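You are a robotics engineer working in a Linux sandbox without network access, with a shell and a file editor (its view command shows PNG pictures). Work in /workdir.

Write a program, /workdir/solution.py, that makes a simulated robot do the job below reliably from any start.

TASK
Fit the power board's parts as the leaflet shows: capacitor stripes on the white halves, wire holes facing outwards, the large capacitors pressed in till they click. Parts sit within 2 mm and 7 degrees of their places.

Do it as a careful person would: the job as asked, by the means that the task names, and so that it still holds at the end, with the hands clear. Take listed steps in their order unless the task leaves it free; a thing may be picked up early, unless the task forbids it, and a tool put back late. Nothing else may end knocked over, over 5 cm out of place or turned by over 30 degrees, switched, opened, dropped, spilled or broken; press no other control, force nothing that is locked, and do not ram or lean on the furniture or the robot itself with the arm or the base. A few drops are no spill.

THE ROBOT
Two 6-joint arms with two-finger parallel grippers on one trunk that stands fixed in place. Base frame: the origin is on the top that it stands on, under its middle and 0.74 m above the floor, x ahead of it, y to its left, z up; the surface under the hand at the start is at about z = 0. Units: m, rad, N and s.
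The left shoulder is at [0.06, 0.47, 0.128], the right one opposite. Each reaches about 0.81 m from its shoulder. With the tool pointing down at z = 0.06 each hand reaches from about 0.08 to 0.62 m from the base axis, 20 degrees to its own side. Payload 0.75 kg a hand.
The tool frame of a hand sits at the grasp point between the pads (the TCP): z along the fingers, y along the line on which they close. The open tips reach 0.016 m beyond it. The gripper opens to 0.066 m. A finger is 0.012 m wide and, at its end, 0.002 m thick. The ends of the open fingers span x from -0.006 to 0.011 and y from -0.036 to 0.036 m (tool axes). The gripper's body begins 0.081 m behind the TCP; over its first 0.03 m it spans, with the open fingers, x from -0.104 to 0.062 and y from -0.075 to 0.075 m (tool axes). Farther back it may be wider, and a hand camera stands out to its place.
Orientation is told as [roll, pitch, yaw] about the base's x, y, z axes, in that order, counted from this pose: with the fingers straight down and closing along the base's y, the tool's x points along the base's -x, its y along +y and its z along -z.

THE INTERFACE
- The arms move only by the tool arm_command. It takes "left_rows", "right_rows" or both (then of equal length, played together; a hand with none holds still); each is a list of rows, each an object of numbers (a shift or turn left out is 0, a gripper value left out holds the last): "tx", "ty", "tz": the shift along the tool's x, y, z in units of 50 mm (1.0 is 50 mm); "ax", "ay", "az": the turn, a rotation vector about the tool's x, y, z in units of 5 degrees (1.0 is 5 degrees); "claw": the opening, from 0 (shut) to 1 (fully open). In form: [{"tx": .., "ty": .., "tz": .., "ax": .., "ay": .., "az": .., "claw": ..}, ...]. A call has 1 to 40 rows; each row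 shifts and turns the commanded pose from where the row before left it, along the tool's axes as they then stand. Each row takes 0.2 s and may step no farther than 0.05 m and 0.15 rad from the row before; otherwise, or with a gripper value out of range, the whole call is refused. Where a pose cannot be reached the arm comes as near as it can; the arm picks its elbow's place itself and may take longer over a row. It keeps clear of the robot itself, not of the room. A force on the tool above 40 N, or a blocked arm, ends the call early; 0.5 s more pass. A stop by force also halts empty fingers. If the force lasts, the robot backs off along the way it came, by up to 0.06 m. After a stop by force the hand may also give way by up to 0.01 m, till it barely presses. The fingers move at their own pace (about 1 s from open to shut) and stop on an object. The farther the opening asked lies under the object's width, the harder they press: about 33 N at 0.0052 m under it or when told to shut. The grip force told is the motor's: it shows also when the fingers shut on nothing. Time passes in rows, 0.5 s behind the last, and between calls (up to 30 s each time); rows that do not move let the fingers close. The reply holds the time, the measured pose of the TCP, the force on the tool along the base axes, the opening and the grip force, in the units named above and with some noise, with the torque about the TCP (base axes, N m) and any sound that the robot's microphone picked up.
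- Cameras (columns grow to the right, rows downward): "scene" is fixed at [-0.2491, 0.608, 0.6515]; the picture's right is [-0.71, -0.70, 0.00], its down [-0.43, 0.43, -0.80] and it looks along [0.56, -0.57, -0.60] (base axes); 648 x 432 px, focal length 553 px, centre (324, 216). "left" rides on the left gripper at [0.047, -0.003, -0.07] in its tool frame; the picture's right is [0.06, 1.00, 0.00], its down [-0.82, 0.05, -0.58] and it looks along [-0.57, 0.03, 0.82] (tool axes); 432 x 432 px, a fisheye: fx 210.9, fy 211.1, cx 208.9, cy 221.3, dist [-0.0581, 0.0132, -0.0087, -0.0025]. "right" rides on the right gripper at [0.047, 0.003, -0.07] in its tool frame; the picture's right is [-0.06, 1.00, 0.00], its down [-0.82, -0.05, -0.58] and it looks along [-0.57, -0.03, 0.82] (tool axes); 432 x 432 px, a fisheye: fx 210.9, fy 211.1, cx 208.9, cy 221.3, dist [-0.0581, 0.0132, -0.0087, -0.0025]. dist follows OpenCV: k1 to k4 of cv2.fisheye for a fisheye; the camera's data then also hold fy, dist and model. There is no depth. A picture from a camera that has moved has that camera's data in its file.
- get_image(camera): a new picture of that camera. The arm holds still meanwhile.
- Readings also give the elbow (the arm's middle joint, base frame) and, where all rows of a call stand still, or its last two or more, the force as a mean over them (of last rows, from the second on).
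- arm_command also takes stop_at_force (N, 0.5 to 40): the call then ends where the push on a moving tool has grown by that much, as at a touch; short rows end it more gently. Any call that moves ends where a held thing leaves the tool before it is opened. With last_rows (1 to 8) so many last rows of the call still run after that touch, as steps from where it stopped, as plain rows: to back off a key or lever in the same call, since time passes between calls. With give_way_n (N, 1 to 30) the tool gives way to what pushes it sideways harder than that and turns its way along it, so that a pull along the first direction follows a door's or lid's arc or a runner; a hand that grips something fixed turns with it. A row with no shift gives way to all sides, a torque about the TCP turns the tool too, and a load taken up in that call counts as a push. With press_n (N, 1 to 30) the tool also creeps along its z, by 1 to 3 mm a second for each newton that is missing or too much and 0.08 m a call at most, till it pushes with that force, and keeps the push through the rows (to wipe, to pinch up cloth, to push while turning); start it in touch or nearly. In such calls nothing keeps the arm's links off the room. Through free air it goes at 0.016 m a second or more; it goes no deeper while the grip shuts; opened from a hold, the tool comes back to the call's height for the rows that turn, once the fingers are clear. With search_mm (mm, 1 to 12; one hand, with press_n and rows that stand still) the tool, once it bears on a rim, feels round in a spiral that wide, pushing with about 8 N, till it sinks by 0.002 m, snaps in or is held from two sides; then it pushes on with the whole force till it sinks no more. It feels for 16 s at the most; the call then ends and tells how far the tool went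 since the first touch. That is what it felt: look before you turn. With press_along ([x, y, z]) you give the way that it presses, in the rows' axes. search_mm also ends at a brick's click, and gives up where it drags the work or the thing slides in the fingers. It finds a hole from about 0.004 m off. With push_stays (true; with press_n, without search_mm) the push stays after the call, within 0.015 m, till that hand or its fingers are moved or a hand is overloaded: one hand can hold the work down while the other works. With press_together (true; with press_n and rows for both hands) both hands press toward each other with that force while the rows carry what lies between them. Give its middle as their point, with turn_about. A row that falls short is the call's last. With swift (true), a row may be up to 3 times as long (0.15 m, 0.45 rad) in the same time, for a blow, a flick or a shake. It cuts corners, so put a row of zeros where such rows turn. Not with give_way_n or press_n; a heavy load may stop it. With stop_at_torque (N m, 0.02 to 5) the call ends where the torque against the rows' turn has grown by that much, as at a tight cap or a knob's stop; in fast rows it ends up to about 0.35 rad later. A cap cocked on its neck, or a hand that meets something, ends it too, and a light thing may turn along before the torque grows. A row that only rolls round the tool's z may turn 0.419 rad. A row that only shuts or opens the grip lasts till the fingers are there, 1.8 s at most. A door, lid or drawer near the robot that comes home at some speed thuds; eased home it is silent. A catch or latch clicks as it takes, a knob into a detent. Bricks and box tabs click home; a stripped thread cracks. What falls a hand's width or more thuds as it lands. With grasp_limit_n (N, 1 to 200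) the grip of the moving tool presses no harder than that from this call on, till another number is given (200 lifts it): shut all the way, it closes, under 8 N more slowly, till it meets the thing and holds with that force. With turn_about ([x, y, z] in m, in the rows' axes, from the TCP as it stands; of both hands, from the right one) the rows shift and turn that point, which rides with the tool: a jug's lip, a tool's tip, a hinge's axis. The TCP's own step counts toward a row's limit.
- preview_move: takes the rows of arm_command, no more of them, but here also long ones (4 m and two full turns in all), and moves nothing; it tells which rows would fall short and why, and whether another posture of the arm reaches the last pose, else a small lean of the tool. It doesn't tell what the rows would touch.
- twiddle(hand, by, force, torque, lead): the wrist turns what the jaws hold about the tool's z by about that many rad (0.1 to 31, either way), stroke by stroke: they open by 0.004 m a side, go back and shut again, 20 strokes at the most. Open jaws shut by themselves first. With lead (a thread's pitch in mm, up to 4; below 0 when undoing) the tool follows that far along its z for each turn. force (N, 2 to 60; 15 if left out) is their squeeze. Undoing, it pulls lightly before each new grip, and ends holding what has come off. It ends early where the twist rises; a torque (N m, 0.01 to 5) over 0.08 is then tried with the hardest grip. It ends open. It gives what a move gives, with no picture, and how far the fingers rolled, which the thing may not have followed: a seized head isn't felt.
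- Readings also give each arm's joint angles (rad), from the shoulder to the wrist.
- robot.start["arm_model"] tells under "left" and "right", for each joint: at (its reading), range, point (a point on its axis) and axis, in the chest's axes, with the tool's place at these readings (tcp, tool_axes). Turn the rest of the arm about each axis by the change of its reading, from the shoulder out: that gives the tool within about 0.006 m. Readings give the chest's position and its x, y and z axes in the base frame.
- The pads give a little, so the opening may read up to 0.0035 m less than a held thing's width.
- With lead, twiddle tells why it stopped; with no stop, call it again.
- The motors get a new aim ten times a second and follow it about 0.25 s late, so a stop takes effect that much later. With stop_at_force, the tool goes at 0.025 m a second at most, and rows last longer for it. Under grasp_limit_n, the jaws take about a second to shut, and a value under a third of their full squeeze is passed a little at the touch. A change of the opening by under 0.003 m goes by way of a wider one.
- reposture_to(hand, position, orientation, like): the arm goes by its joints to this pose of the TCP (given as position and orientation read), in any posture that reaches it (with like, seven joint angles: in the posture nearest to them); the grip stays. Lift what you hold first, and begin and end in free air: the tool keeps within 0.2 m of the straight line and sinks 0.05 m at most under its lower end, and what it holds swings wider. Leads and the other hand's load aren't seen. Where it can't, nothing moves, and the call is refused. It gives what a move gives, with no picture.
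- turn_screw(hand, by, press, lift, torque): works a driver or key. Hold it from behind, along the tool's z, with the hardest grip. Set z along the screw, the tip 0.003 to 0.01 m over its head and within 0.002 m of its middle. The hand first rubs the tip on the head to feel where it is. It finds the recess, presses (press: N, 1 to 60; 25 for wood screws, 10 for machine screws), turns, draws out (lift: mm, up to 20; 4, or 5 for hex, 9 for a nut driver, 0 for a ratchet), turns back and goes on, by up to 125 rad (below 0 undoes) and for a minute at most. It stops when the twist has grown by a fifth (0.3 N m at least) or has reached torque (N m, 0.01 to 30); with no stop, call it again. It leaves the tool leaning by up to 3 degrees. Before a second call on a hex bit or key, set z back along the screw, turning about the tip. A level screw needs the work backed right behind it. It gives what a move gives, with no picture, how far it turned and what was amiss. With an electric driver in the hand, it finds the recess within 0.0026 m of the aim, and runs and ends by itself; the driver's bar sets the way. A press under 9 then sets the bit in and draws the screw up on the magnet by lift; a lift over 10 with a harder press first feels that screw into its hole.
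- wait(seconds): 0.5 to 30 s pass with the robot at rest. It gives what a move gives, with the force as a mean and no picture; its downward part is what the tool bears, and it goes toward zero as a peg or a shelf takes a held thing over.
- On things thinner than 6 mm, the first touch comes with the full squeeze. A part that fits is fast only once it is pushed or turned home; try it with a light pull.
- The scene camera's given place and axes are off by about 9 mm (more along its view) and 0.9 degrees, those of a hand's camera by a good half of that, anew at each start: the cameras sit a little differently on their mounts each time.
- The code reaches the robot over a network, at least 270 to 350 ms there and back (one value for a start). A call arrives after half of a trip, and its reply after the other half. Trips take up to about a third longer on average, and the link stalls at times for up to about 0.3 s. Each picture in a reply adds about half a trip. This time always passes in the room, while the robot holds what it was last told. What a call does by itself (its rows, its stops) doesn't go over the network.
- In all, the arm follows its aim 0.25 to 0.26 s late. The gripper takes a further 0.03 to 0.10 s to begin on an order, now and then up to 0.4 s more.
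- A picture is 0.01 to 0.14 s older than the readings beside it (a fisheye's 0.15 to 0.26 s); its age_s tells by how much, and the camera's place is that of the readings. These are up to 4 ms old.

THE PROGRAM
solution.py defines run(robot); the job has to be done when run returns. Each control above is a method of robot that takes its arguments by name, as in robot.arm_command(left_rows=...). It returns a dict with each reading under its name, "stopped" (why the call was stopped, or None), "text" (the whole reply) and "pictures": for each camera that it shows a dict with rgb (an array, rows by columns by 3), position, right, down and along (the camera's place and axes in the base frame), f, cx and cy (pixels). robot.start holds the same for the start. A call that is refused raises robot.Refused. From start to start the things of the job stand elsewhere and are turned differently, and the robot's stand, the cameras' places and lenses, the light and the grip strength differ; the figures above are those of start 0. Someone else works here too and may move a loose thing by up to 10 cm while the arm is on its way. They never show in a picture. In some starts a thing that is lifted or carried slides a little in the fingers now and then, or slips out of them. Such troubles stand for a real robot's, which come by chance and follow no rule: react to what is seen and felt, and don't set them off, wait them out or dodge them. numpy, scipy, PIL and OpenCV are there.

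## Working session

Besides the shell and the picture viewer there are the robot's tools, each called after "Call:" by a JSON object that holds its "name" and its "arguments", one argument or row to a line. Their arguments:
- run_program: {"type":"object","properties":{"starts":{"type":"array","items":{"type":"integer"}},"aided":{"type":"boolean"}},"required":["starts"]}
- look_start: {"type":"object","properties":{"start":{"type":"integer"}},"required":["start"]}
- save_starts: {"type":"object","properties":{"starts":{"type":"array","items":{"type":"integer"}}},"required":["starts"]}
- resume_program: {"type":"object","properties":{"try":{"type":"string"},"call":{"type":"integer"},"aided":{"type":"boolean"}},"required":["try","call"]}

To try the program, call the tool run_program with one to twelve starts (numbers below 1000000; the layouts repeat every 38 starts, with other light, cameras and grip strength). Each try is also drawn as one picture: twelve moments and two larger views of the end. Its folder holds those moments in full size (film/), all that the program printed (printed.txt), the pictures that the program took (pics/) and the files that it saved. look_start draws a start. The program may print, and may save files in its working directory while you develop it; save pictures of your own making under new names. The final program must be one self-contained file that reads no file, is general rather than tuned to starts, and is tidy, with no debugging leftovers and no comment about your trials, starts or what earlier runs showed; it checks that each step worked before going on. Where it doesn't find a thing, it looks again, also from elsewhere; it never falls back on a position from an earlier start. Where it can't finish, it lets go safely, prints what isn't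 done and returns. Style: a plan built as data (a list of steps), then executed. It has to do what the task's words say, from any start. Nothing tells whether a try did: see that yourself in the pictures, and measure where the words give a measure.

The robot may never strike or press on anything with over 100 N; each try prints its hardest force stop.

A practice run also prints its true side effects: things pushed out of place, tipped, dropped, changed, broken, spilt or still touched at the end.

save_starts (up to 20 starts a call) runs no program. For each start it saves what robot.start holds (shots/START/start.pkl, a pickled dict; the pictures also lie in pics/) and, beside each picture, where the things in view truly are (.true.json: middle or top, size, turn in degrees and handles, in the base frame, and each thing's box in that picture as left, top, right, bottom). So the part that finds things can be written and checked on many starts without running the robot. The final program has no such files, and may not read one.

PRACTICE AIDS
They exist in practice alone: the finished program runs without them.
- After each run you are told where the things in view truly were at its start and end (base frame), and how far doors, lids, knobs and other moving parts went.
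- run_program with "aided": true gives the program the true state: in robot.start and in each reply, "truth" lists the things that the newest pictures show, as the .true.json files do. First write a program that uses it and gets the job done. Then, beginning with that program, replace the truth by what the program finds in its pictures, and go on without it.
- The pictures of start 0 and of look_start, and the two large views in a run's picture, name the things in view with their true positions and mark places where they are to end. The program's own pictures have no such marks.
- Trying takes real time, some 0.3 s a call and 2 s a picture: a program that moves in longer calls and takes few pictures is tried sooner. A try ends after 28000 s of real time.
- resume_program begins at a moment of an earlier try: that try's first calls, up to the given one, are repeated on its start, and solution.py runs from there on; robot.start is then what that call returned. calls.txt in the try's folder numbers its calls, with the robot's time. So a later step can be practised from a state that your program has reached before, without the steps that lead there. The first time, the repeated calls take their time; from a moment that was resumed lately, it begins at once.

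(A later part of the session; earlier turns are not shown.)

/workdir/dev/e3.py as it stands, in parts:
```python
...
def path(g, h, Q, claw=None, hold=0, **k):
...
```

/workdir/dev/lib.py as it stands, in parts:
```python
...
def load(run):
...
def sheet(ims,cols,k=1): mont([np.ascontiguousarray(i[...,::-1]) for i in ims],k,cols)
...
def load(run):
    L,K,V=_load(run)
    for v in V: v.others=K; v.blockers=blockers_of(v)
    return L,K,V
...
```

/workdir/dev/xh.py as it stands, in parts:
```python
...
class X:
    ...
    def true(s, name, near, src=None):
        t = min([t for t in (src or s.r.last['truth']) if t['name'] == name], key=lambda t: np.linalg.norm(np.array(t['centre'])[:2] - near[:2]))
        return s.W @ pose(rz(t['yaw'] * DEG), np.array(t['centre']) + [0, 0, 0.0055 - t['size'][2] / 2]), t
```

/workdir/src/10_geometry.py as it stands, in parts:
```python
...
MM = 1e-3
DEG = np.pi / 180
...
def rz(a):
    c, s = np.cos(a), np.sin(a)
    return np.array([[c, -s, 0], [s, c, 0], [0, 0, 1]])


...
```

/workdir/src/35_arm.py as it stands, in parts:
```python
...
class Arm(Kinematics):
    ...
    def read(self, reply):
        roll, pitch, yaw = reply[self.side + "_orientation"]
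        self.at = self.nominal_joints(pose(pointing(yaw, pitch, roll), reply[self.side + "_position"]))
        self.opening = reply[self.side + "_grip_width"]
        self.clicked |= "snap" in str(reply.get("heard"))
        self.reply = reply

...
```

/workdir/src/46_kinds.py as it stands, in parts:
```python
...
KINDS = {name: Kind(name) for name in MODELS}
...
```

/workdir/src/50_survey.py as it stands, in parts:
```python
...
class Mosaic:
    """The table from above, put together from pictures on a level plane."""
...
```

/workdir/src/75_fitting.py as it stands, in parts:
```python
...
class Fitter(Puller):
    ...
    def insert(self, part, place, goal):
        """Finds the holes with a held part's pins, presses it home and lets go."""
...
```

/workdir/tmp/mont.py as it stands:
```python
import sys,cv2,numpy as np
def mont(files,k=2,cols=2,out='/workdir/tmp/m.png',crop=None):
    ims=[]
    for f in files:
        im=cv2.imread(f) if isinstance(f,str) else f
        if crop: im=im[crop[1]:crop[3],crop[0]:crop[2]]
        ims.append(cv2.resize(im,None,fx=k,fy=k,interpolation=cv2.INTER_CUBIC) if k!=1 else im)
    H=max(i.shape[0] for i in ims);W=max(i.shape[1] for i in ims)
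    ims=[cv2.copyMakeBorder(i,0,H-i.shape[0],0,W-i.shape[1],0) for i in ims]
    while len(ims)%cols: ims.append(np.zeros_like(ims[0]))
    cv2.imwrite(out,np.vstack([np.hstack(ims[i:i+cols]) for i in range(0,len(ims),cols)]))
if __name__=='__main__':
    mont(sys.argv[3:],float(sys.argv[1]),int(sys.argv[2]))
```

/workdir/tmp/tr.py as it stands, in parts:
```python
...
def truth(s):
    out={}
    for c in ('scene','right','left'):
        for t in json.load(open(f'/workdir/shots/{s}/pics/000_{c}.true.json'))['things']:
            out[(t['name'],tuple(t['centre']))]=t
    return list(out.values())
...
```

```bash
cd /workdir; cat dev/hooks.py dev/j2.py dev/mk.sh dev/rec.py; cat dev/lib.py; cat dev/k7.py
```

```text
import time, traceback, functools
_T = open('trace.txt', 'w'); _S = dict(r=None, fits=None, depth=0)
def clock(): r = _S['r']; return r.last.get('clock', 0) if r else 0
def T(*a): print('%4.0f %s' % (clock(), ' ' * _S['depth']), *a, file=_T, flush=True)
def sounds(rep): return [l for l in rep['text'].split('\n') if not l.startswith(('left', 'right', 'chest', 'clock', 'stopped in'))]
def keep(what, obj):
    r = _S['r']; r.extra.setdefault('kept', []).append((what, len(r.log), obj))
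def pack(fits):
    return dict(kind=fits.kind.name, R=fits.R, centre=fits.centre, strayed=fits.strayed, firmness=fits.firmness, score=fits.score, share=fits.share, glimpses=[g.args for g in fits.glimpses])
def hook(cls, name):
    def deco(f):
        old = cls.__dict__[name]; static = isinstance(old, staticmethod); old = old.__func__ if static else old
        def new(*a, **k): return f(old, *a, **k)
        setattr(cls, name, staticmethod(new) if static else new)
    return deco
def nest(old, *a, **k):
    _S['depth'] += 1
    try: return old(*a, **k)
    finally: _S['depth'] -= 1
@hook(Glimpse, '__init__')
def _(old, self, view, centre, radius, slide, frame=np.eye(4), swayed=False, blockers=Solids(), lenience=1):
    old(self, view, centre, radius, slide, frame, swayed, blockers, lenience); B = view.blockers + blockers
    self.args = (getattr(view, 'call', None), view.pose, (B.corners.astype(np.float32), B.normals.astype(np.float32)), centre, radius, slide, frame, swayed, lenience)
@hook(Arm, 'look')
def _(old, self):
    v = old(self); v.call = len(self.robot.log); self.robot.log[-1]['pose'] = v.pose; return v
@hook(Arm, 'read')
def _(old, self, reply):
    old(self, reply)
    if reply.get('heard'): T('HEARD', reply['heard'])
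    if reply.get('stopped'): T('STOPPED', self.side, reply['stopped'])
@hook(Fits, 'rank')
def _(old, self, *a): _S['fits'] = self; return old(self, *a)
def true_of(name, near):
    for e in _S['r'].log[::-1]:
        if e['kind'] == 'pic':
            ts = [t for t in e['rep'].get('truth', []) if t['name'] == name]
            return min(ts, key=lambda t: np.linalg.norm(np.array(t['centre']) - near), default=None)
def desc(h): G = h.grasp.pose; return '%s(%.0f,%.0f,h%.0f)' % (h.arm.side[0], np.arccos(np.clip(-G[2, 2], -1, 1)) / DEG, np.arctan2(G[1, 1], G[0, 1]) / DEG % 180, moved(G, PAD)[2] / MM)
def tw(M, n=1): e = to_twist(M); return '%s %s' % ((e[:3] / DEG).round(n), (e[3:] / MM).round(1))
def change(kind, before, after): return '%s %s' % ((rotvec(after[:3, :3] @ before[:3, :3].T) / DEG).round(), ((moved(after, kind.middle) - moved(before, kind.middle)) / MM).round(1))
def pdesc(p): return '%s %s t%.0f foot %.1f' % (p.kind.name, (p.centre / MM).round(), np.arccos(np.clip(p.pose[2, 2], -1, 1)) / DEG, p.foot / MM)
@hook(Bench, 'calibrate')
def _(old, self):
    nest(old, self); T('calibrated', len(self.calibration.sightings), tw(self.board), 'cpu %.0f' % time.process_time())
    _S['r'].extra.update(errors={a.side: a.errors for a in self.arms}, board=self.board)
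@hook(Bench, 'survey')
def _(old, self): nest(old, self); T('surveyed', len(self.parts), 'blocks', len(self.blocks.corners), 'cpu %.0f' % time.process_time()); keep('scene', dict(parts=[(p.kind.name, p.pose, p.odds) for p in self.parts], fixtures=self.fixtures.corners))
@hook(Bench, 'search')
def _(old, self, name, point): T('SEARCH', name, point); nest(old, self, name, point)
@hook(Bench, 'examine')
def _(old, self, part):
    found = nest(old, self, part); keep('examine', pack(_S['fits']))
    t = found and true_of(found.kind.name, found.centre)
    T('examined', part.kind.name, '%.2f' % part.certainty, '->', found and '%s %.2f' % (pdesc(found), found.certainty), t and 'true %s t%s' % ((np.array(t['centre']) / MM).round(), t['tilt'])); return found
@hook(Bench, 'find_board')
def _(old, self): b = self.board; T('FIND BOARD'); nest(old, self); T('board moved', tw(inverse(b) @ self.board))
@hook(BoardPattern, 'refine')
def _(old, self, view, board, blockers):
    new, q = old(self, view, board, blockers); T('board q %.2f' % q, (to_twist(inverse(board) @ new)[2:5] / [DEG, MM, MM]).round(2)); return new, q
@hook(Route, 'find')
def _(old, self): t = time.process_time(); ch = old(self); T('route', *map(desc, ch), '%.1f' % ch[-1].cost if ch else '', 'cpu %.1f' % (time.process_time() - t)); return ch
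@hook(Hands, 'spot')
def _(old, self, arm, part):
    before = self.where(part)
    try: return old(self, arm, part)
    finally: f = _S['fits']; keep('spot', pack(f)); T('spot %.2f' % f.share[0], change(part.kind, before, f.pose()))
@hook(Hands, 'close_on')
def _(old, self, hold, part, grasp): old(self, hold, part, grasp); T('closed', desc(hold), 'width %.1f/%.1f' % (part.width / MM, hold.grasp.width / MM))
@hook(Hands, 'slide')
def _(old, self, part, view): s = old(self, part, view); keep('slide', pack(_S['fits'])); T('slide %.1f share %.2f' % (s / MM, _S['fits'].share[0])); return s
@hook(Hands, 'inspect')
def _(old, self, part):
    before = part.pose; _S['fits'] = None
    try: old(self, part)
    finally:
        f = _S['fits']
        if f:
            keep('held', pack(f)); rival = [s for s, R in zip(f.score, f.R) if np.sum(R * f.R[0]) < 2.7]
            T('held %.2f' % f.share[0], '%.0f' % f.score[0], 'rival %.0f' % rival[0] if rival else '', change(part.kind, before, f.pose()), 'sway', (f.strayed[0, 6:9] / MM).round(1))
for _name in ('put_down', 'shove'):
    @hook(Hands, _name)
    def _(old, self, part, name=_name): T(name.upper(), part.kind.name); nest(old, self, part)
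@hook(Puller, 'rocking_hold')
def _(old, self, route, block): h, s = old(self, route, block); T('rocking', h and desc(h), s and {k: round(v / DEG) for k, v in s.items()}); return h, s
_agreement = agreement
def agreement(a, b): _S['agree'] = _agreement(a, b); return _S['agree']
@hook(Puller, 'comes_free')
def _(old, self, part, tool):
    a = part.holder; o = a.opening; free = old(self, part, tool); f = []
    for e in [e for e in _S['r'].log if e['kind'] == 'pic'][-2:]:
        near = (tool @ part.pose)[:3, 3]; ts = [t for t in e['rep'].get('truth', []) if 'block' in t['name']]
        t = min(ts, key=lambda t: np.linalg.norm(np.array(t['centre']) - near), default=None); f.append(t and (round(t['centre'][2] / MM), t['tilt']))
    keep('free', dict(call=len(_S['r'].log), tool=tool, pose=part.pose, kind=part.kind.name))
    T('free', free, '%.2f' % _S['agree'], 'block', f, 'opening %.1f %.1f' % (o / MM, a.opening / MM)); return free
@hook(Fitter, 'peck')
def _(old, self, part, aim):
    p = old(self, part, aim); a = part.holder; e = inverse(self._goal()) @ a.here() @ part.pose @ PIN_TIPS
    T('peck', 'aim', (moved(inverse(self._goal()), aim[:3, 3])[:2] / MM).round(1), 'hover', _S['hover'], 'end', tw(e), 'F%.0f' % a.reply[a.side + '_contact_force'][2]); return p
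@hook(Arm, 'sink')
def _(old, self, tip, height):
    if _S.get('goal'): _S['hover'] = tw(inverse(_S['goal']()) @ self.here() @ tip)
    old(self, tip, height)
@hook(Fitter, 'insert')
def _(old, self, part, place, goal):
    local = inverse(self.board) @ goal; self._goal = _S['goal'] = lambda: self.board @ local; _S['part'] = part
    T('insert', 'tilt %.0f' % (tilt_of(goal @ inverse(part.pose)) / DEG)); nest(old, self, part, place, goal)
@hook(Arm, 'bear')
def _(old, self, force, tip=np.eye(4)):
    old(self, force, tip)
    if force and _S.get('goal'): T('bear', force, tw(inverse(_S['goal']()) @ self.here() @ tip), 'F%.0f' % self.reply[self.side + '_contact_force'][2])
def board_truth(job, place):
    b = true_of('power board holder', job.board[:3, 3])
    t = true_of(place.name, place.poses(job.board)[0][:3, 3])
    if not (b and t): return ''
    yaw = rotvec(job.board[:3, :3])[2]; d = rz(-yaw) @ (np.array(t['centre']) - b['centre']) / MM - [place.x, place.y, 0]
    return 'true %s z%+.1f yaw %.0f tilt %s' % (d[:2].round(1), t['centre'][2] / MM - 22 - (KINDS[place.name].size[2] / MM - 6) / 2, (t['yaw'] - yaw / DEG - place.degrees + 45) % 90 - 45, t['tilt'])
@hook(Fitter, 'seating')
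def _(old, self, place, views):
    s = old(self, place, views); f = _S['fits']; keep('seat', pack(f))
    T('seat', place.name, len(views), '%.2f' % f.share[0], s is not None and tw(s), board_truth(self, place)); return s
@hook(Fitter, 'press_home')
def _(old, self, place, seen): T('PRESS HOME'); nest(old, self, place, seen)
@hook(Job, 'attempt')
def _(old, self, step):
    if not (step.title.startswith('make sure') and step.arguments[0].done): T('==', step.title, 'cpu %.0f' % time.process_time())
    action = step.action
    def traced(*a):
        try: action(*a)
        except (Trouble, self.robot.Refused) as e: T('TROUBLE', e, [f.name for f in traceback.extract_tb(e.__traceback__) if f.name not in ('new', '_', 'nest', 'traced')][-4:]); raise
        except Exception: T('CRASH', traceback.format_exc()); raise
    return old(self, Step(step.title, traced, step.arguments, step.tries, step.vital))
@hook(Job, 'recover')
def _(old, self):
    try: nest(old, self)
    except (Trouble, self.robot.Refused) as e: T('TROUBLE IN RECOVERY', e); raise
_job_run = run
def run(robot):
    r = _S['r'] = Recorder(robot)
    try: main(r)
    finally: r.dump(); T('end cpu %.0f' % time.process_time())

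EXTRAS = True
def main(r):
    job = Job(r)
    for step in make_plan(job)[:2]: job.attempt(step)
    wedged = [p for p in job.parts if p.certainty > 0.2 and job.block_under(p)]; T('wedged', *map(pdesc, wedged))
    old = job.locate
    def locate(name, wanted):
        for p in [p for p in job.parts if p.loose and p.kind.name == name and job.block_under(p)]:
            f = job.examine(p)
            if f and f.kind.name == name: return f
        return old(name, wanted)
    job.locate = locate; names = [p.kind.name for p in wedged]
    for place in job.places:
        if place.name in names:
            names.remove(place.name); job.attempt(Step(f"fit {place}", job.fit, (place,), tries=3))
    if EXTRAS:
        job.attempt(Step('review', job.review, tries=1))
        def pp():
            part = old('choke', 1); route = Route(job, part); job.pick(route.starts()[0], part, route.spin); job.put_down(part); job.examine(part)
        job.attempt(Step('put down', pp, tries=1))
        def sh():
            part = old('film capacitor', 1); job.shove(part); job.examine(part)
        job.attempt(Step('shove', sh, tries=1))
        job.move_board(job.board @ pose(rz(0.3), (0.05, -0.04, 0))); job.attempt(Step('find board', job.find_board, tries=1))
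    job.attempt(Step('back', job.draw_back))
#!/bin/bash
cd /workdir/dev; cat ../src/*.py rec.py hooks.py "$@" > ../solution.py; python -c "import ast;ast.parse(open('/workdir/solution.py').read())"; date

import pickle as _pickle
class Recorder:
    def __init__(s, robot): s._r = robot; s.start = robot.start; s.Refused = robot.Refused; s.log = []; s.last = robot.start; s.tag = None; s.extra = {}
    def __getattr__(s, name):
        def call(**k):
            rep = getattr(s._r, name)(**k); s.last = {**s.last, **rep}; kept = dict(rep)
            if name == 'get_image':
                kept['pictures'] = {c: {**p, 'rgb': None} for c, p in rep['pictures'].items()}
            s.log.append(dict(kind='pic' if name == 'get_image' else name, args=k, rep=kept, cam=k.get('camera'), tag=s.tag)); return rep
        return call
    def dump(s): _pickle.dump(dict(start=s.start, log=s.log, extra=s.extra), open('log.pkl', 'wb'))
np.set_printoptions(legacy="1.25",precision=3, suppress=True, linewidth=200)
import glob as _g, os as _o
_o.environ.setdefault('OPENBLAS_NUM_THREADS','1')
for _f in sorted(_g.glob('/workdir/src/*.py')): exec(compile(open(_f).read(),_f,'exec'))
import sys,glob,json,pickle
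sys.path.insert(0,'/workdir/tmp')
from mont import mont
from tr import truth
np.set_printoptions(precision=3,suppress=True,linewidth=200)
def save(name,im,k=1):
    if k!=1: im=cv2.resize(im,None,fx=k,fy=k,interpolation=cv2.INTER_CUBIC)
    cv2.imwrite('/workdir/tmp/'+name+'.png',np.ascontiguousarray(im[...,::-1] if im.ndim==3 else im))
def load_old(run):
    L=pickle.load(open(f'/workdir/runs/{run}/log.pkl','rb')); out=[]; last=L['start']
    K={h:Kinematics(h,L['start']) for h in SIDE}
    for e in L['log']:
        if e['kind']=='pic':
            v=View(e['rep']['pictures'][e['cam']]); v.read=last; v.tag=e.get('tag'); v.truth=e['rep'].get('truth'); out.append(v); v.name=e['cam']
            if e['cam'] in K:
                v.arm=K[e['cam']]; v.joints=v.arm.nominal_joints(v.told@inverse(v.arm.told_mount)); v.opening=last[e['cam']+'_grip_width']
        else: last=e['rep']
    return L,K,out
def load(run):
    L=pickle.load(open(f'/workdir/runs/{run}/log.pkl','rb')); out=[]; last=L['start']
    K={h:Kinematics(h,L['start']) for h in SIDE}
    files=sorted((f for f in glob.glob(f'/workdir/runs/{run}/pics/*.png') if not f.split('/')[-1].startswith('000_')),key=lambda f:int(f.split('/')[-1].split('_')[0]))
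    for h in K:
        if 'errors' in L['extra']: K[h].set_errors(L['extra']['errors'][h])
    for i,e in enumerate(L['log']):
        if e['kind']=='pic':
            p=e['rep']['pictures'][e['cam']]
            if p['rgb'] is None:
                f=files[len(out)]; assert e['cam'] in f; p={**p,'rgb':cv2.imread(f)[...,::-1]}
            v=View(p); v.read=last; v.tag=e.get('tag'); v.truth=e['rep'].get('truth'); out.append(v); v.name=e['cam']; v.call=i+1; v.hands=e.get('hands')
            if e['cam'] in K:
                v.arm=K[e['cam']]; v.joints=v.arm.nominal_joints(v.told@inverse(v.arm.told_mount)); v.opening=last[e['cam']+'_grip_width']; v.pose=v.arm.camera(v.joints)
        else: last=e['rep']
    return L,K,out
def gam(im,g=0.6): return np.clip((im/255.)**g*255,0,255).astype(np.uint8)
def crop(v,c,half=0.035,n=300,camera=None):
    M=v.pose if camera is None else camera
    c=np.array(c,float); z=unit(c-M[:3,3]); x=unit(M[:3,0]-z*(z@M[:3,0])); y=np.cross(z,x)
    a,b=np.meshgrid(*[np.linspace(-half,half,n)]*2)
    uv=v.pixels(c+a[...,None]*x+b[...,None]*y,M).astype(np.float32)
    return cv2.remap(v.rgb,uv[...,0],uv[...,1],cv2.INTER_CUBIC)
def sheet(ims,cols,k=1): mont([np.ascontiguousarray(i[...,::-1]) for i in ims],k,cols)
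def blockers_of(v):
    return fingers(round(v.opening,3)).at(v.arm.tool(v.joints)) if v.arm is not None else Solids()
def overlay(fits,n,i=0,k=3,plain=False):
    g=fits.glimpses[n]
    im=cv2.resize(gam(g.rgb),None,fx=k,fy=k,interpolation=cv2.INTER_CUBIC)
    if plain: return im
    import copy; f=copy.copy(fits); f.keep([i])
    _,R,eyes=f.stance(n); P,D,Ln,sorts,seen=f.kind.model.outline(eyes)
    X=(P-eyes[:,None])@R.transpose(0,2,1); uv,free=g.project(X)
    for p,s,t in zip(uv[0],(seen&free)[0],sorts[0]):
        if s: cv2.circle(im,tuple(int(x) for x in ((p+0.5)*k-0.5)*16),int(6*k),[(0,255,0),(255,0,0),(255,255,0),(0,255,255)][t],-1,cv2.LINE_AA,4)
    return im
def close_sets(runs=(7,11,21,22,23,25,4,36)):
    for run in runs:
        L,K,V=load(f'016_start{run}'); T={}
        for v in V:
            for t in v.truth or []: T[(t['name'],tuple(t['centre']))]=t
        for t in L['start']['truth']: T[(t['name'],tuple(t['centre']))]=t
        for tag in dict.fromkeys(v.tag for v in V if isinstance(v.tag,tuple)):
            yield run,T[tag],[v for v in V if v.tag==tag],[v for v in V if v.tag in('survey','cal')]
def explain(f,i=0):
    import copy; f=copy.copy(f); f.keep([i]); s='prior %.0f'%-(f.firmness*f.strayed**2).sum()
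    for n,g in enumerate(f.glimpses):
        h,_,uv,nr,lk,l,sort=g.edge_points(*f.stance(n)); _,d,w=g.pair(uv,nr,lk); fo=w*np.exp(-d**2)
        h,uv,c,a=g.surface_points(*f.stance(n)); x,y=np.rint(uv).astype(int).T
        s+=' |'+''.join(' %s %.0f/%.0f'%('FCMP'[j],(fo*l)[sort==j].sum(),l[sort==j].sum()) for j in range(4))+' col %.0f/%.0f'%((a*g.matches[c,y,x]).sum(),(a*TELLING[c]).sum())
    print('%.0f'%f.score[0],s,(f.strayed[0,9:]/MM).round(1))
def blockers_of(v):
    if v.arm is None: return Solids()
    B=(fingers(round(v.opening,3))+PALM[[0,2,3]]).at(v.arm.tool(v.joints))
    for h,(M,o,q) in (v.hands or {}).items():
        if h!=v.name: B=B+together(v.others[h].bodies(q,hand(round(o,3))))
    return B+POST+together(k.base for k in v.others.values())+v.arm.bodies(v.joints,Solids())[1]
_load=load
def load(run):
    L,K,V=_load(run)
    for v in V: v.others=K; v.blockers=blockers_of(v)
    return L,K,V
def kept(run):
    L,K,V=load(run); by={v.call:v for v in V}; out=[]
    for what,call,p in L['extra'].get('kept',[]):
        if not isinstance(p,dict) or 'glimpses' not in p: continue
        def make(p=p):
            G=[]
            for c,P,B,centre,radius,slide,frame,swayed,*more in p['glimpses']:
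                v=by[c]; v.pose=P; v.blockers=Solids(*(b.astype(float) for b in B)); v.clear=None; G.append(Glimpse(v,centre,radius,slide,frame,swayed,Solids(),*more)); G[-1].view=v
            f=Fits(KINDS[p['kind']],G,p['R'],p['centre'],[1]*6); f.strayed,f.firmness,f.score,f.share=p['strayed'],p['firmness'],p['score'],p['share']; return f
        out.append((what,by[p['glimpses'][0][0]].read['clock'],p['kind'],make))
    return L,K,V,out
def fit(im,n=260): return cv2.resize(im,(n,n),interpolation=cv2.INTER_AREA)
from lib import *
def samples(run,side):
    L=pickle.load(open(f'/workdir/runs/{run}/log.pkl','rb')); K=Kinematics(side,L['start']); aim=None; out=[]; qb=None
    for i,e in enumerate(L['log']):
        r=e['rep']
        if e['kind']=='pic': continue
        ro,pi,ya=r[side+'_orientation']; at=pose(pointing(ya,pi,ro),r[side+'_position']); a=e['args']; rows=a.get(side+'_rows'); q=K.nominal_joints(at)
        if e['kind']=='reposture_to' and a['hand']==side:
            ro,pi,ya=a['orientation']; aim=pose(pointing(ya,pi,ro),a['position'])
        elif rows:
            Q=[K.nominal_joints(aim)]
            for w in rows: aim=aim@from_twist(np.array([w.get(k,0) for k in ('ax','ay','az','tx','ty','tz')])*np.repeat([5*DEG,0.05],3)); Q.append(K.nominal_joints(aim))
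            if r['stopped'] or 'press_n' in a: aim=None if 'press_n' in a else at
            elif all(x is not None for x in Q):
                Q=np.array(Q); d=np.diff(Q,axis=0); rest=sum(abs(x).max()<1e-9 for x in d[-3:])
                sg=np.zeros(6); dist=np.zeros(6); speed=np.zeros(6)
                for j in range(6):
                    dd=d[abs(d[:,j])>1e-5,j]
                    if len(dd):
                        s=np.sign(dd[-1]); n=1
                        while n<len(dd) and np.sign(dd[-n-1])==s: n+=1
                        sg[j]=s; dist[j]=abs(q[j]-qb[j]) if n==len(dd) else abs(dd[-n:].sum())-0.04; speed[j]=abs(dd[-1])
                out.append(dict(q=q,dq=Q[-1]-q,sg=sg,dist=dist,speed=speed,rest=rest,z=at[2,3],w=r[side+'_grip_width'],t=r['clock'],load=K.load(q),n=len(rows)))
            if aim is None: aim=at
        qb=q
    return out
if __name__=='__main__':
  for run in ('022_start0','022_start2','022_start4','016_start7','016_start21','016_start36'):
    for side in SIDE:
        S=[s for s in samples(run,side) if s['z']>0.066 and abs(s['dq']).max()<0.08]; line='%s %s '%(run[4:],side[0])
        for j,l in ((1,0),(2,1),(4,2),(0,None),(3,None),(5,None)):
            line+='| J%d'%(j+1)
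            for sg in (1,-1):
                X=np.array([(1,s['load'][l] if l is not None else 0,s['dq'][j]*1000) for s in S if s['sg'][j]==sg and s['dist'][j]>0.01])
                if l is None: line+=' %.0f(%.1f)'%(X[:,2].mean(),X[:,2].std()); continue
                c=np.linalg.lstsq(X[:,:2],X[:,2],rcond=None)[0]; line+=' %.0f%+.0fL(%.1f)'%(*c,(X[:,:2]@c-X[:,2]).std())
        print(line)
```

```bash
cd /workdir; ls runs; df -h . | tail -1
```

```text
003_start5
004_start0
005_start0
006_start0
007_start0
008_start0
008_start10
008_start9
009_start0
009_start9
010_start0
010_start9
011_start0
012_start0
012_start4
012_start5
012_start6
013_start0
013_start4
013_start5
013_start6
014_start4
014_start5
014_start6
014_start9
015_start29
015_start4
015_start5
015_start6
016_start11
016_start21
016_start22
016_start23
016_start25
016_start36
016_start4
016_start7
017_start21
017_start25
018_start21
018_start25
019_start1
019_start2
019_start3
019_start4
019_start5
019_start6
020_start1
020_start2
020_start3
021_start0
022_start0
022_start2
022_start4
/dev/vda        252G  3.3G   78G   4% /
```

```bash
cd /workdir; ls . dev
```

```text
.:
__pycache__
dev
pics
runs
shots
solution.py
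src
start0
tmp

dev:
b1.py
b2.py
base.py
cam.py
cols.py
d1.py
dims.py
dry.py
e1.py
e2.py
e3.py
e4.py
e5.py
e6.py
e7.py
e8.py
e9.py
ed.py
f1.py
f2.py
g0.py
g1.py
g2.py
g3.py
g4.py
g5.py
g6.py
h1.py
h2.py
hooks.py
j1.py
j2.py
k1.py
k2.py
k3.py
k4.py
k5.py
k6.py
k7.py
kin.py
lib.py
mk.sh
pre.py
rec.py
s1.py
s2.py
s3.py
s4.py
s5.py
t.py
t1.py
t2.py
t3.py
t4.py
t5.py
t6.py
t7.py
t8.py
t9.py
u1.py
u2.py
u3.py
v1.py
v2.py
v3.py
v4.py
v5.py
v6.py
v7.py
v8.py
w1.py
w10.py
w2.py
w3.py
w4.py
w5.py
w6.py
w7.py
w8.py
w9.py
x1.py
x2.py
x3.py
xh.py
```

```bash
cd /workdir/dev; python k7.py; cat ../runs/022_start0/trace.txt | cut -c1-220 | head -120
```

```text
start0 l | J2 -2-4L(4.7) -5-26L(3.8)| J3 -15+15L(7.1) -23+8L(10.4)| J5 6-5L(7.2) -3-2L(8.1)| J1 3(3.8) -1(4.5)| J4 5(5.4) -2(4.0)| J6 5(6.1) 0(7.0)
start0 r | J2 8-10L(5.7) 1-29L(4.2)| J3 -4+4L(6.0) -14-2L(6.6)| J5 2+7L(5.9) -7+14L(6.6)| J1 -1(4.0) -7(6.9)| J4 6(6.8) -4(6.2)| J6 -1(5.8) -7(9.1)
start2 l | J2 5-9L(3.3) -5-22L(3.9)| J3 -11+12L(5.0) -6-11L(3.5)| J5 5+0L(2.8) -6-2L(5.0)| J1 -1(4.1) -4(3.6)| J4 4(4.5) -4(3.7)| J6 -0(5.4) -4(6.3)
start2 r | J2 -4-1L(4.2) 2-31L(3.4)| J3 5-13L(6.4) -30+13L(7.3)| J5 6-13L(5.2) 3-5L(6.8)| J1 -2(4.4) -4(5.8)| J4 3(7.3) -2(2.0)| J6 2(8.1) -7(8.8)
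start4 l | J2 -1-4L(3.1) -8-23L(3.3)| J3 -1+4L(2.9) -23+8L(4.0)| J5 -0-8L(3.8) -7+5L(4.0)| J1 4(3.0) 0(2.7)| J4 5(7.9) -5(3.9)| J6 -1(8.2) -6(8.5)
start4 r | J2 -0-4L(2.6) -4-24L(2.7)| J3 1-2L(2.8) -8-6L(3.0)| J5 5-4L(3.1) -4+4L(3.2)| J1 2(2.5) -2(2.4)| J4 2(3.3) -4(3.4)| J6 4(3.3) -3(3.6)
start7 l | J2 1-6L(4.5) -6-23L(3.5)| J3 4-5L(5.0) -26+15L(8.1)| J5 2-10L(5.3) -4+0L(4.2)| J1 1(3.4) -4(4.8)| J4 3(3.4) -2(2.2)| J6 3(5.3) -5(5.3)
start7 r | J2 2-6L(2.2) -1-25L(4.0)| J3 23-26L(3.9) 22-37L(3.3)| J5 2-5L(2.9) -3-4L(4.2)| J1 0(3.7) -0(1.2)| J4 4(1.3) -3(3.9)| J6 1(4.4) -3(3.4)
start21 l | J2 1-4L(3.9) -3-27L(4.4)| J3 -34+36L(7.7) 3-21L(7.9)| J5 5-3L(4.5) -4-2L(5.0)| J1 2(5.0) 0(2.3)| J4 3(3.0) -2(2.9)| J6 2(3.9) -1(5.3)
start21 r | J2 7-10L(4.2) -9-17L(3.1)| J3 6-9L(6.1) 36-52L(6.4)| J5 3-11L(4.2) -4+0L(4.4)| J1 0(2.2) -3(4.3)| J4 5(3.5) -2(2.7)| J6 1(2.6) -6(5.3)
start36 l | J2 3-6L(3.5) -2-27L(4.8)| J3 -16+15L(3.5) -55+41L(4.7)| J5 3+7L(4.5) -1-3L(3.7)| J1 3(4.7) 3(4.9)| J4 4(3.1) -1(4.0)| J6 0(6.0) -0(4.7)
start36 r | J2 -2-1L(3.1) -4-24L(3.0)| J3 -17+19L(3.9) 21-35L(4.5)| J5 1-13L(2.8) -5-15L(4.1)| J1 5(3.6) -0(3.2)| J4 3(3.2) -4(3.4)| J6 4(3.7) -3(3.7)
   2  == find the board and calibrate the arms cpu 1
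 114  calibrated 16 [  0.    0.  -90.2] [273.2 -21.   22. ] cpu 8
 114  == find the parts cpu 8
 174  surveyed 15 blocks 2 cpu 49
 174  wedged large capacitor [207. 182.  32.] t2 foot 5.6 large capacitor [310. 258.  32.] t0 foot 6.1 screw terminal [422. 254.  21.] t1 foot 6.2
 174  == fit the screw terminal at (-80, -52) mm of the board cpu 49
 210  examined screw terminal 0.37 -> screw terminal [422. 255.  21.] t1 foot 6.5 0.57 true [423. 254.  19.] t2
 210  rocking l(15,0,h12) {1: 34, -1: 34}
 216  spot 0.74 [-0. -0.  1.] [-0.5  0.2  0.9]
 225  closed l(15,0,h12) width 22.0/22.8
 237  free False 0.05 block [(7, 0), (12, 3)] opening 22.2 22.0
 242  STOPPED left stopped in row 1 (left hand): the held thing left the tool; the commanded pose is now the measured one
 248  TROUBLE the left arm was stopped: stopped in row 1 (left hand): the held thing left the tool; the commanded pose is now the measured one ['pull_out', 'move', 'follow', 'send']
 258   STOPPED left stopped in row 17 (left hand): the force on the tool passed its limit at 40 N (the readings are from after the stop); the commanded pose is now the measured one
 259  TROUBLE the left arm was stopped: stopped in row 17 (left hand): the force on the tool passed its limit at 40 N (the readings are from after the stop); the commanded pose is now the measured one ['travel', 'go', 'f
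 272  examined screw terminal 0.57 -> None None
 280  examined screw terminal 0.57 -> screw terminal [422. 254.  21.] t10 foot 6.2 0.32 true [422. 253.  20.] t10
 280  rocking l(15,90,h12) {1: 34, -1: 34}
 287  spot 0.68 [ 0. -0. -1.] [-0.1 -0.6  1.7]
 295  closed l(15,90,h12) width 11.2/11.6
 307  free True 0.76 block [(6, 0), (6, 0)] opening 11.2 11.2
 333  held 0.67 1400 rival 1334 [-43.  -1. 175.] [ 0.   0.3 -0.2] sway [-0.4  0.5  0.1]
 333  route l(13,90,h12) 0.0 cpu 0.1
 333  insert tilt 13
 339   board q 0.90 [ 0.01 -0.24 -0.11]
 339   slide 0.3 share 0.67
 346   peck aim [ 0. -0.] hover [ 0.1 -0.7  0.4] [1.1 0.  3.3] end [-0.3  0.   0.2] [-0.1 -0.2 -3.8] F4
 348   bear 8 [-0.3  0.1  0.2] [-0.  -0.1  2.1] F13
 357  seat screw terminal 2 0.60 [ 1.4 -1.   0.6] [ 0.4 -0.1  0.3] true [ 2.1 -0.2] z+0.6 yaw 0 tilt 0
 357  == fit the large capacitor at (-16, 40) mm of the board cpu 55
 365  examined large capacitor 0.43 -> large capacitor [206. 181.  31.] t1 foot 5.0 0.64 true [207. 181.  29.] t0
 365  rocking l(15,150,h21) {1: 34, -1: 34}
 372  spot 0.73 [ 0.  0. -2.] [-0.4 -0.6 -1.1]
 378  closed l(15,150,h21) width 23.5/24.6
 390  free True 0.94 block [(6, 0), (6, 0)] opening 23.5 23.5
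 426  held 0.65 2414 rival 2223 [  1. -12.   5.] [ 2.   0.  -7.6] sway [-0.   2.   1.3]
 426  route l(3,180,h13) 0.0 cpu 0.4
 426  insert tilt 3
 433   board q 0.76 [-0.02  0.14  0.15]
 433   slide 0.5 share 0.47
 438   peck aim [0. 0.] hover [ 0.5 -0.2  0.3] [0.7 0.  3.9] end [ 0.5 -0.1  0.3] [0.6 0.  2.1] F10
 441   peck aim [-0.5  0. ] hover [ 0.2 -0.1  0.2] [0.3 0.2 2.5] end [-0.2  0.1  0.3] [0.4 0.  2.1] F7
 447   peck aim [-0.8  0. ] hover [-0.2  0.2 -0.1] [-1.3  0.2  2.7] end [-0.1  0.1 -0.4] [-1.1  0.1  2.3] F9
 448   board q 0.69 [0.   0.29 0.06]
 448   slide 1.0 share 0.40
 455   peck aim [-0.2 -1. ] hover [ 0.2 -0.2 -0.1] [ 0.2 -0.8  8.1] end [0.  0.3 0.3] [ 1.  -0.1  2.3] F8
 461   peck aim [-0.2 -1. ] hover [-0.6  0.3  0.2] [-1.4  0.1  3.6] end [-0.8  0.3  0.4] [-1.  -0.1  2.1] F8
 468   peck aim [0.  1.2] hover [ 0.4 -0.1 -0.2] [1.4 1.2 3.4] end [0.4 0.4 0.3] [0.4 1.2 2.3] F4
 469   board q 0.70 [ 0.   -0.39 -0.36]
 469   slide 0.5 share 0.36
 476   peck aim [ 0.  -1.3] hover [ 0.1 -0.1 -0.5] [ 0.8 -0.9  3.5] end [ 0.3 -0.1 -0.4] [ 1.1 -0.8  2.6] F7
 478   peck aim [-0.3 -1.3] hover [-0.  -0.1 -0.1] [-0.  -1.3  3. ] end [-0.3  0.3  0. ] [-0.5 -1.9  2.9] F5
 484   peck aim [-0.7  1.5] hover [ 0.7  0.4 -0.5] [-1.2  2.2  8.7] end [ 0.3  1.  -0.5] [-2.   1.6  3. ] F4
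 486   board q 0.71 [0.05 0.29 0.48]
 486   slide 0.5 share 0.35
 493   peck aim [-0.5  1.5] hover [ 0.2  0.1 -0.6] [-0.1  0.9  5. ] end [ 0.2  0.1 -0.2] [-0.5  1.   2.3] F4
 499   peck aim [-0.3 -1.2] hover [ 0.2 -0.6  0.5] [0.4 0.1 4.4] end [ 0.1 -0.6  0.9] [ 0.1 -0.   2.3] F6
 505   peck aim [2. 1.] hover [ 0.5 -0.5 -0.1] [ 4.3  2.7 10. ] end [ 0.2  0.  -0.1] [3.6 2.  2.8] F12
 505  TROUBLE the pins of the large capacitor did not find their holes ['fit', 'advance', 'insert']
 518  FIND BOARD
 521   board q 0.89 [-0.09 -0.18 -0.15]
 521  board moved [ 0.   0.  -0.1] [-0.2 -0.1  0. ]
 521  route l(3,180,h13) 0.0 cpu 0.0
 559  held 0.69 2475 rival 2231 [0. 5. 2.] [-0.9  0.2  3.3] sway [-0.1 -0.5  1.2]
 559  route l(8,0,h17) 0.0 cpu 0.0
 559  insert tilt 8
 565   board q 0.80 [ 0.06  0.21 -0.03]
 565   slide 0.3 share 0.66
 572   peck aim [0. 0.] hover [-0.1 -0.2 -0.4] [0.4 0.6 2.3] end [-0.2  0.1 -0.1] [-0.7  0.6 -1.6] F4
 578   peck aim [ 0.2 -0.2] hover [-0.1 -0.  -0. ] [ 0.5 -0.6  3.6] end [-0.3  0.2 -0.1] [ 0.4 -1.  -0.4] F1
 584   peck aim [0.5 0.2] hover [ 0.2 -0.  -0. ] [2.2 0.7 5.9] end [0.  0.4 0.4] [ 2.5  0.6 -0.3] F4
 586   board q 0.72 [-0.03 -0.01  0.26]
 586   slide 0.3 share 0.49
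 592   peck aim [0.5 0.2] hover [0.3 0.  0.3] [0.6 1.  7. ] end [-0.2  0.4  0.3] [0.7 0.1 0.2] F2
 596   peck aim [-0.8 -0.5] hover [-0.  -0.3  0.1] [ 0.4 -0.3  6.1] end [-0.6  0.6 -0. ] [-2.  -1.7 -0.3] F4
 602   peck aim [-0.7 -0.3] hover [ 0.6 -0.7  0. ] [0.8 1.8 6.9] end [ 0.  -0.2 -0.2] [-0.5  1.7 -0.3] F2
 604   board q 0.73 [ 0.01 -0.07 -0.07]
 604   slide 0.0 share 0.49
 610   peck aim [-0.7 -0.5] hover [ 0.  -0.9  0.1] [ 0.3 -0.9  4.5] end [ 0.  -0.7  0.3] [-1.  -1.2  2.9] F2
 617   peck aim [0.3 0.5] hover [ 0.7 -0.8  0.1] [ 1.6  1.7 10.5] end [ 0.  -0.1  0.1] [ 0.9 -0.3  3.4] F1
 623   peck aim [-1.  0.] hover [ 0.8 -0.5 -0.7] [0.3 1.9 4.7] end [ 0.3 -0.2 -1.1] [0.3 0.4 1. ] F3
 624   board q 0.73 [-0.   -0.03  0.2 ]
 624   slide 0.0 share 0.50
 631   peck aim [-1.5 -0. ] hover [ 0.5  0.1 -0.9] [-1.7  0.3  3.1] end [ 0.5  0.1 -1. ] [-1.7  0.1 -0.1] F6
 634   peck aim [1.  1.7] hover [ 0.4 -0.3 -0.3] [1.9 1.9 5.6] end [-0. -0. -0.] [1.7 1.2 0.9] F-0
 640   peck aim [ 1.  -1.8] hover [-0.2 -0.5 -0.8] [ 1.8 -2.3  4.1] end [-0.2 -0.2 -0.8] [ 0.6 -3.  -0. ] F2
 640  TROUBLE the pins of the large capacitor did not find their holes ['fit', 'advance', 'insert']
 656  FIND BOARD
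 658   board q 0.89 [-0.03 -0.11 -0.43]
 658  board moved [ 0.  0. -0.] [-0.1 -0.4  0. ]
 658  route l(8,0,h17) 0.0 cpu 0.0
 699  held 0.73 2578 rival 2428 [0. 1. 0.] [-0.9 -0.3  1. ] sway [-0.4 -1.3  0. ]
 699  route l(9,180,h17) 0.0 cpu 0.0
 699  insert tilt 9
 707   board q 0.82 [0.01 0.26 0.11]
 707   slide 0.3 share 0.66
 714   peck aim [-0. -0.] hover [ 0.  -0.5  0.2] [ 0.8 -0.2  2.9] end [-0.  -0.1  0.4] [ 0.7 -0.3 -1.1] F3
 721   peck aim [-0.5  0.2] hover [ 0.3 -0.2 -0.2] [-0.   0.5  7.2] end [ 0.2  0.1 -0.4] [-0.4 -0.4  1.3] F2
 727   peck aim [-0.2  0.7] hover [0.7 0.2 0. ] [0.5 2.2 7.7] end [ 0.2  1.  -0.1] [-1.2  1.   0.6] F1
 728   board q 0.75 [-0.01  0.02 -0.06]
 728   slide 0.5 share 0.58
 733   peck aim [0.3 0.7] hover [ 0.4 -0.3  0. ] [ 2.2  1.4 10.3] end [-0.2  0.7  0.1] [-0.1  0.7 -1. ] F2
 739   peck aim [-0.2 -1.3] hover [-0.4 -0.2  0.3] [ 0.1 -2.3  1.4] end [-0.4  0.4  0.2] [-1.3 -2.1 -0.9] F2
 745   peck aim [1.  0.8] hover [ 0.2  0.1 -0.3] [1.6 1.  6.9] end [-0.5  1.1 -0.4] [ 0.2 -0.4 -2. ] F4
 746   board q 0.74 [ 0.04 -0.07  0.11]
 746   slide 1.3 share 0.46
 749  route l(9,180,h17) 0.0 cpu 0.0
 759  TROUBLE no clear way for the right arm ['fit', 'advance', 'inspect', 'travel']
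 772  == fit the large capacitor at (26, 40) mm of the board cpu 91
 772  route l(9,180,h17) r(90,90,h5) l(0,0,h15) 7.1 cpu 0.3
 800  held 0.73 2692 rival 2488 [-1.  2. -1.] [0.7 0.2 3.3] sway [-0.6 -0.8 -0. ]
 800  route l(11,0,h21) r(90,90,h5) l(0,0,h15) 7.1 cpu 0.3
 810  slide 0.2 share 0.76
 816  spot 0.79 [ 2.  3. -0.] [ 1.7  0.2 -0.3]
 822  closed r(90,90,h5) width 23.2/24.6
 825  route r(90,180,h5) l(0,90,h15) 4.9 cpu 0.3
 855  held 0.70 2537 rival 2405 [ 1. -1. -1.] [ 1.9 -0.5 -2.1] sway [1.4 1.1 1.5]
 855  route r(91,0,h4) l(0,90,h15) 4.9 cpu 0.4
 869  slide 1.2 share 0.68
 877  spot 0.71 [-1. -1.  1.] [-1.4  1.4 -0.7]
```

```bash
cd /workdir/dev; cat ../tmp/tr.py; cat > m1.py <<'E'
from lib import *
for s in range(38):
    T={}
    for f in glob.glob(f'/workdir/shots/{s}/pics/*.true.json'):
        d=json.load(open(f)); d=d if isinstance(d,list) else d.get('things',d)
        for t in d: T[(t['name'],tuple(t.get('centre',t.get('middle',[0]))))]=t
    blocks=[t for t in T.values() if 'block' in t['name']]
    if s==0: print(blocks)
    for t in T.values():
        if t['name'] in KINDS and t['tilt']<25:
            for b in blocks:
                d=rz(-b['yaw']*DEG)@(np.array(t['centre'])-b['centre'])/MM; sz=np.array(b['size'])/MM
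                if (abs(d[:2])<sz[:2]/2+8).all():
                    foot=t['centre'][2]/MM-(KINDS[t['name']].size[2]/MM+6)/2
                    print(s,t['name'],(np.array(t['centre'])/MM).round(),'foot %.1f'%foot,'tilt',t['tilt'],'block',sz.round(),'rel',d[:2].round(),'yaw',(t['yaw']-b['yaw'])%180,(np.array(t['size'])/MM).round())
E
python m1.py
```

```text
import json,glob,sys,pickle
def truth(s):
    out={}
    for c in ('scene','right','left'):
        for t in json.load(open(f'/workdir/shots/{s}/pics/000_{c}.true.json'))['things']:
            out[(t['name'],tuple(t['centre']))]=t
    return list(out.values())
if __name__=='__main__':
  for s in range(38):
    d=pickle.load(open(f'/workdir/shots/{s}/start.pkl','rb'))
    T=truth(s)
    f=lambda v:' '.join('%.2f'%x for x in v)
    print(s,'L',f(d['left_position']),'R',f(d['right_position']),[ (t['name'][:6],*t['centre'][:2],t['yaw']) for t in T if 'block' in t['name'] or 'holder' in t['name'] or 'leaf' in t['name']], 'cam',f(d['pictures']['scene']['position']),d['chest position'])
[{'name': 'wide parts block', 'centre': [0.332, 0.258, 0.006], 'size': [0.205, 0.245, 0.012], 'yaw': -90.0, 'tilt': 0, 'foot_top_z': [0.0, 0.012], 'box': [101, 58, 262, 195]}]
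0 screw terminal [423. 254.  19.] foot 7.6 tilt 2 block [205. 245.  12.] rel [ 4. 91.] yaw 126.0 [23. 12. 23.]
0 large capacitor [312. 257.  30.] foot 7.1 tilt 0 block [205. 245.  12.] rel [  1. -20.] yaw 172.0 [25. 25. 46.]
0 large capacitor [209. 181.  29.] foot 6.1 tilt 2 block [205. 245.  12.] rel [  77. -123.] yaw 117.0 [25. 25. 46.]
9 large capacitor [445. 320.  30.] foot 7.1 tilt 0 block [205. 245.  12.] rel [-62. 113.] yaw 124.0 [25. 25. 46.]
15 small capacitor [418. 250.  22.] foot 6.7 tilt 0 block [205. 245.  12.] rel [ 8. 86.] yaw 54.0 [16. 16. 31.]
20 buzzer [ 281. -104.   16.] foot 6.2 tilt 0 block [ 60. 230.  12.] rel [-16.  52.] yaw 90.0 [18. 18. 20.]
30 large capacitor [225. 257.  30.] foot 7.1 tilt 0 block [205. 245.  12.] rel [   1. -107.] yaw 152.0 [25. 25. 46.]
32 choke [240. 211.  21.] foot 7.1 tilt 0 block [205. 245.  12.] rel [ 71. -52.] yaw 145.0 [20. 20. 28.]
34 large capacitor [364. 265.  30.] foot 7.1 tilt 0 block [205. 245.  12.] rel [-57.  82.] yaw 60.0 [25. 25. 46.]
37 large capacitor [445. 249.  30.] foot 7.1 tilt 0 block [205. 245.  12.] rel [  9. 113.] yaw 45.0 [25. 25. 46.]
```

```bash
cd /workdir/dev; cat > m1.py <<'E'
from lib import *
for s in range(38):
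    T=truth(s)
    blocks=[t for t in T if 'block' in t['name']]
    w=[]
    for t in T:
        if t['name'] in KINDS and t['tilt']<25:
            foot=t['centre'][2]/MM-(KINDS[t['name']].size[2]/MM+6)/2
            if 4<foot<10: w.append('%s %s y%.0f f%.0f'%(t['name'],(np.array(t['centre'][:2])/MM).round(),t['yaw'],foot))
    print(s,[(b['name'][:4],*(np.array(b['centre'][:2])/MM).round(),b['yaw']) for b in blocks],w)
E
python m1.py | sed 's/np.float64//g'; python - <<'E'
import sys; sys.path.insert(0,'/workdir/dev')
from lib import *
ims=[]
for run in ('022_start0','022_start2','022_start4'):
    L,K,V=load(run); V=[v for v in V if v.arm and v.read['clock']<180]
    m=Mosaic(V,0.012); t=m.tint; g=t[...,0]-(t[...,1]+t[...,2])/3; rgb=np.exp(np.stack([g+t[...,1],g,g+t[...,2]],-1))*150-10
    ims.append(cv2.resize(np.clip(rgb,0,255).astype(np.uint8)[::-1,::-1],None,fx=1.5,fy=1.5))
sheet(ims,2)
E
```

```text
0 [('wide', (332.0), (258.0), -90.0)] ['screw terminal [423. 254.] y36 f8', 'large capacitor [312. 257.] y82 f7', 'large capacitor [209. 181.] y27 f6']
1 [] ['power relay [ 259. -179.] y113 f8']
2 [] ['small capacitor [217. 246.] y-160 f8', 'power relay [212. 340.] y32 f7']
3 [('narr', (325.0), (-215.0), -90.0)] []
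4 [] ['film capacitor [240. 324.] y78 f7', 'heat sink [ 274. -236.] y6 f6', 'large capacitor [370. 330.] y26 f7']
5 [] ['small capacitor [248. 321.] y20 f8', 'power relay [ 316. -234.] y-127 f8']
6 [] ['buzzer [ 342. -271.] y4 f6', 'film capacitor [455. 290.] y119 f7', 'small capacitor [282. 219.] y-179 f7', 'large capacitor [389. 214.] y119 f7']
7 [] []
8 [('wide', (282.0), (208.0), -90.0)] []
9 [('wide', (332.0), (258.0), -90.0)] ['power relay [ 262. -191.] y152 f8', 'large capacitor [445. 320.] y34 f7']
10 [('narr', (325.0), (-215.0), -90.0)] []
11 [('narr', (325.0), (-215.0), -90.0)] ['large capacitor [330. 180.] y-170 f6']
12 [] ['power relay [309. 302.] y48 f8']
13 [('narr', (325.0), (-165.0), -90.0)] ['film capacitor [389. 301.] y-165 f7']
14 [] ['screw terminal [434. 330.] y110 f8']
15 [('narr', (325.0), (-215.0), -90.0), ('wide', (332.0), (258.0), -90.0)] ['small capacitor [418. 250.] y-36 f7']
16 [] []
17 [('wide', (282.0), (208.0), -90.0)] []
18 [('narr', (325.0), (-215.0), -90.0)] []
19 [] ['buzzer [ 344. -239.] y-66 f7', 'large capacitor [237. 267.] y42 f7']
20 [('narr', (228.0), (-118.0), -92.0)] ['buzzer [ 281. -104.] y178 f6', 'large capacitor [367. 362.] y173 f6']
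21 [('wide', (333.0), (207.0), -90.0)] []
22 [] ['large capacitor [258. 257.] y61 f7']
23 [('narr', (287.0), (-192.0), -88.0), ('wide', (332.0), (258.0), -90.0)] []
24 [] ['choke [198. 270.] y150 f7']
25 [] []
26 [('narr', (325.0), (-215.0), -90.0)] []
27 [] ['transformer [153. 206.] y-118 f6']
28 [] ['large capacitor [270. 333.] y70 f7']
29 [('narr', (325.0), (-165.0), -90.0)] ['screw terminal [209. 244.] y-21 f8', 'transformer [310. 375.] y0 f6']
30 [('wide', (332.0), (258.0), -90.0)] ['buzzer [ 266. -243.] y-151 f6', 'large capacitor [225. 257.] y62 f7']
31 [('wide', (333.0), (257.0), -90.0), ('narr', (292.0), (-216.0), -94.0)] []
32 [('wide', (292.0), (282.0), -90.0)] ['choke [240. 211.] y-125 f7']
33 [] ['screw terminal [459. 184.] y-19 f6']
34 [('wide', (282.0), (208.0), -90.0)] ['power relay [ 126. -298.] y-143 f6', 'large capacitor [364. 265.] y-30 f7']
35 [] ['heat sink [ 405. -184.] y-29 f6']
36 [] ['large capacitor [257. 278.] y-83 f7']
37 [('wide', (332.0), (258.0), -90.0)] ['buzzer [ 307. -212.] y-150 f6', 'large capacitor [445. 249.] y135 f7']
```

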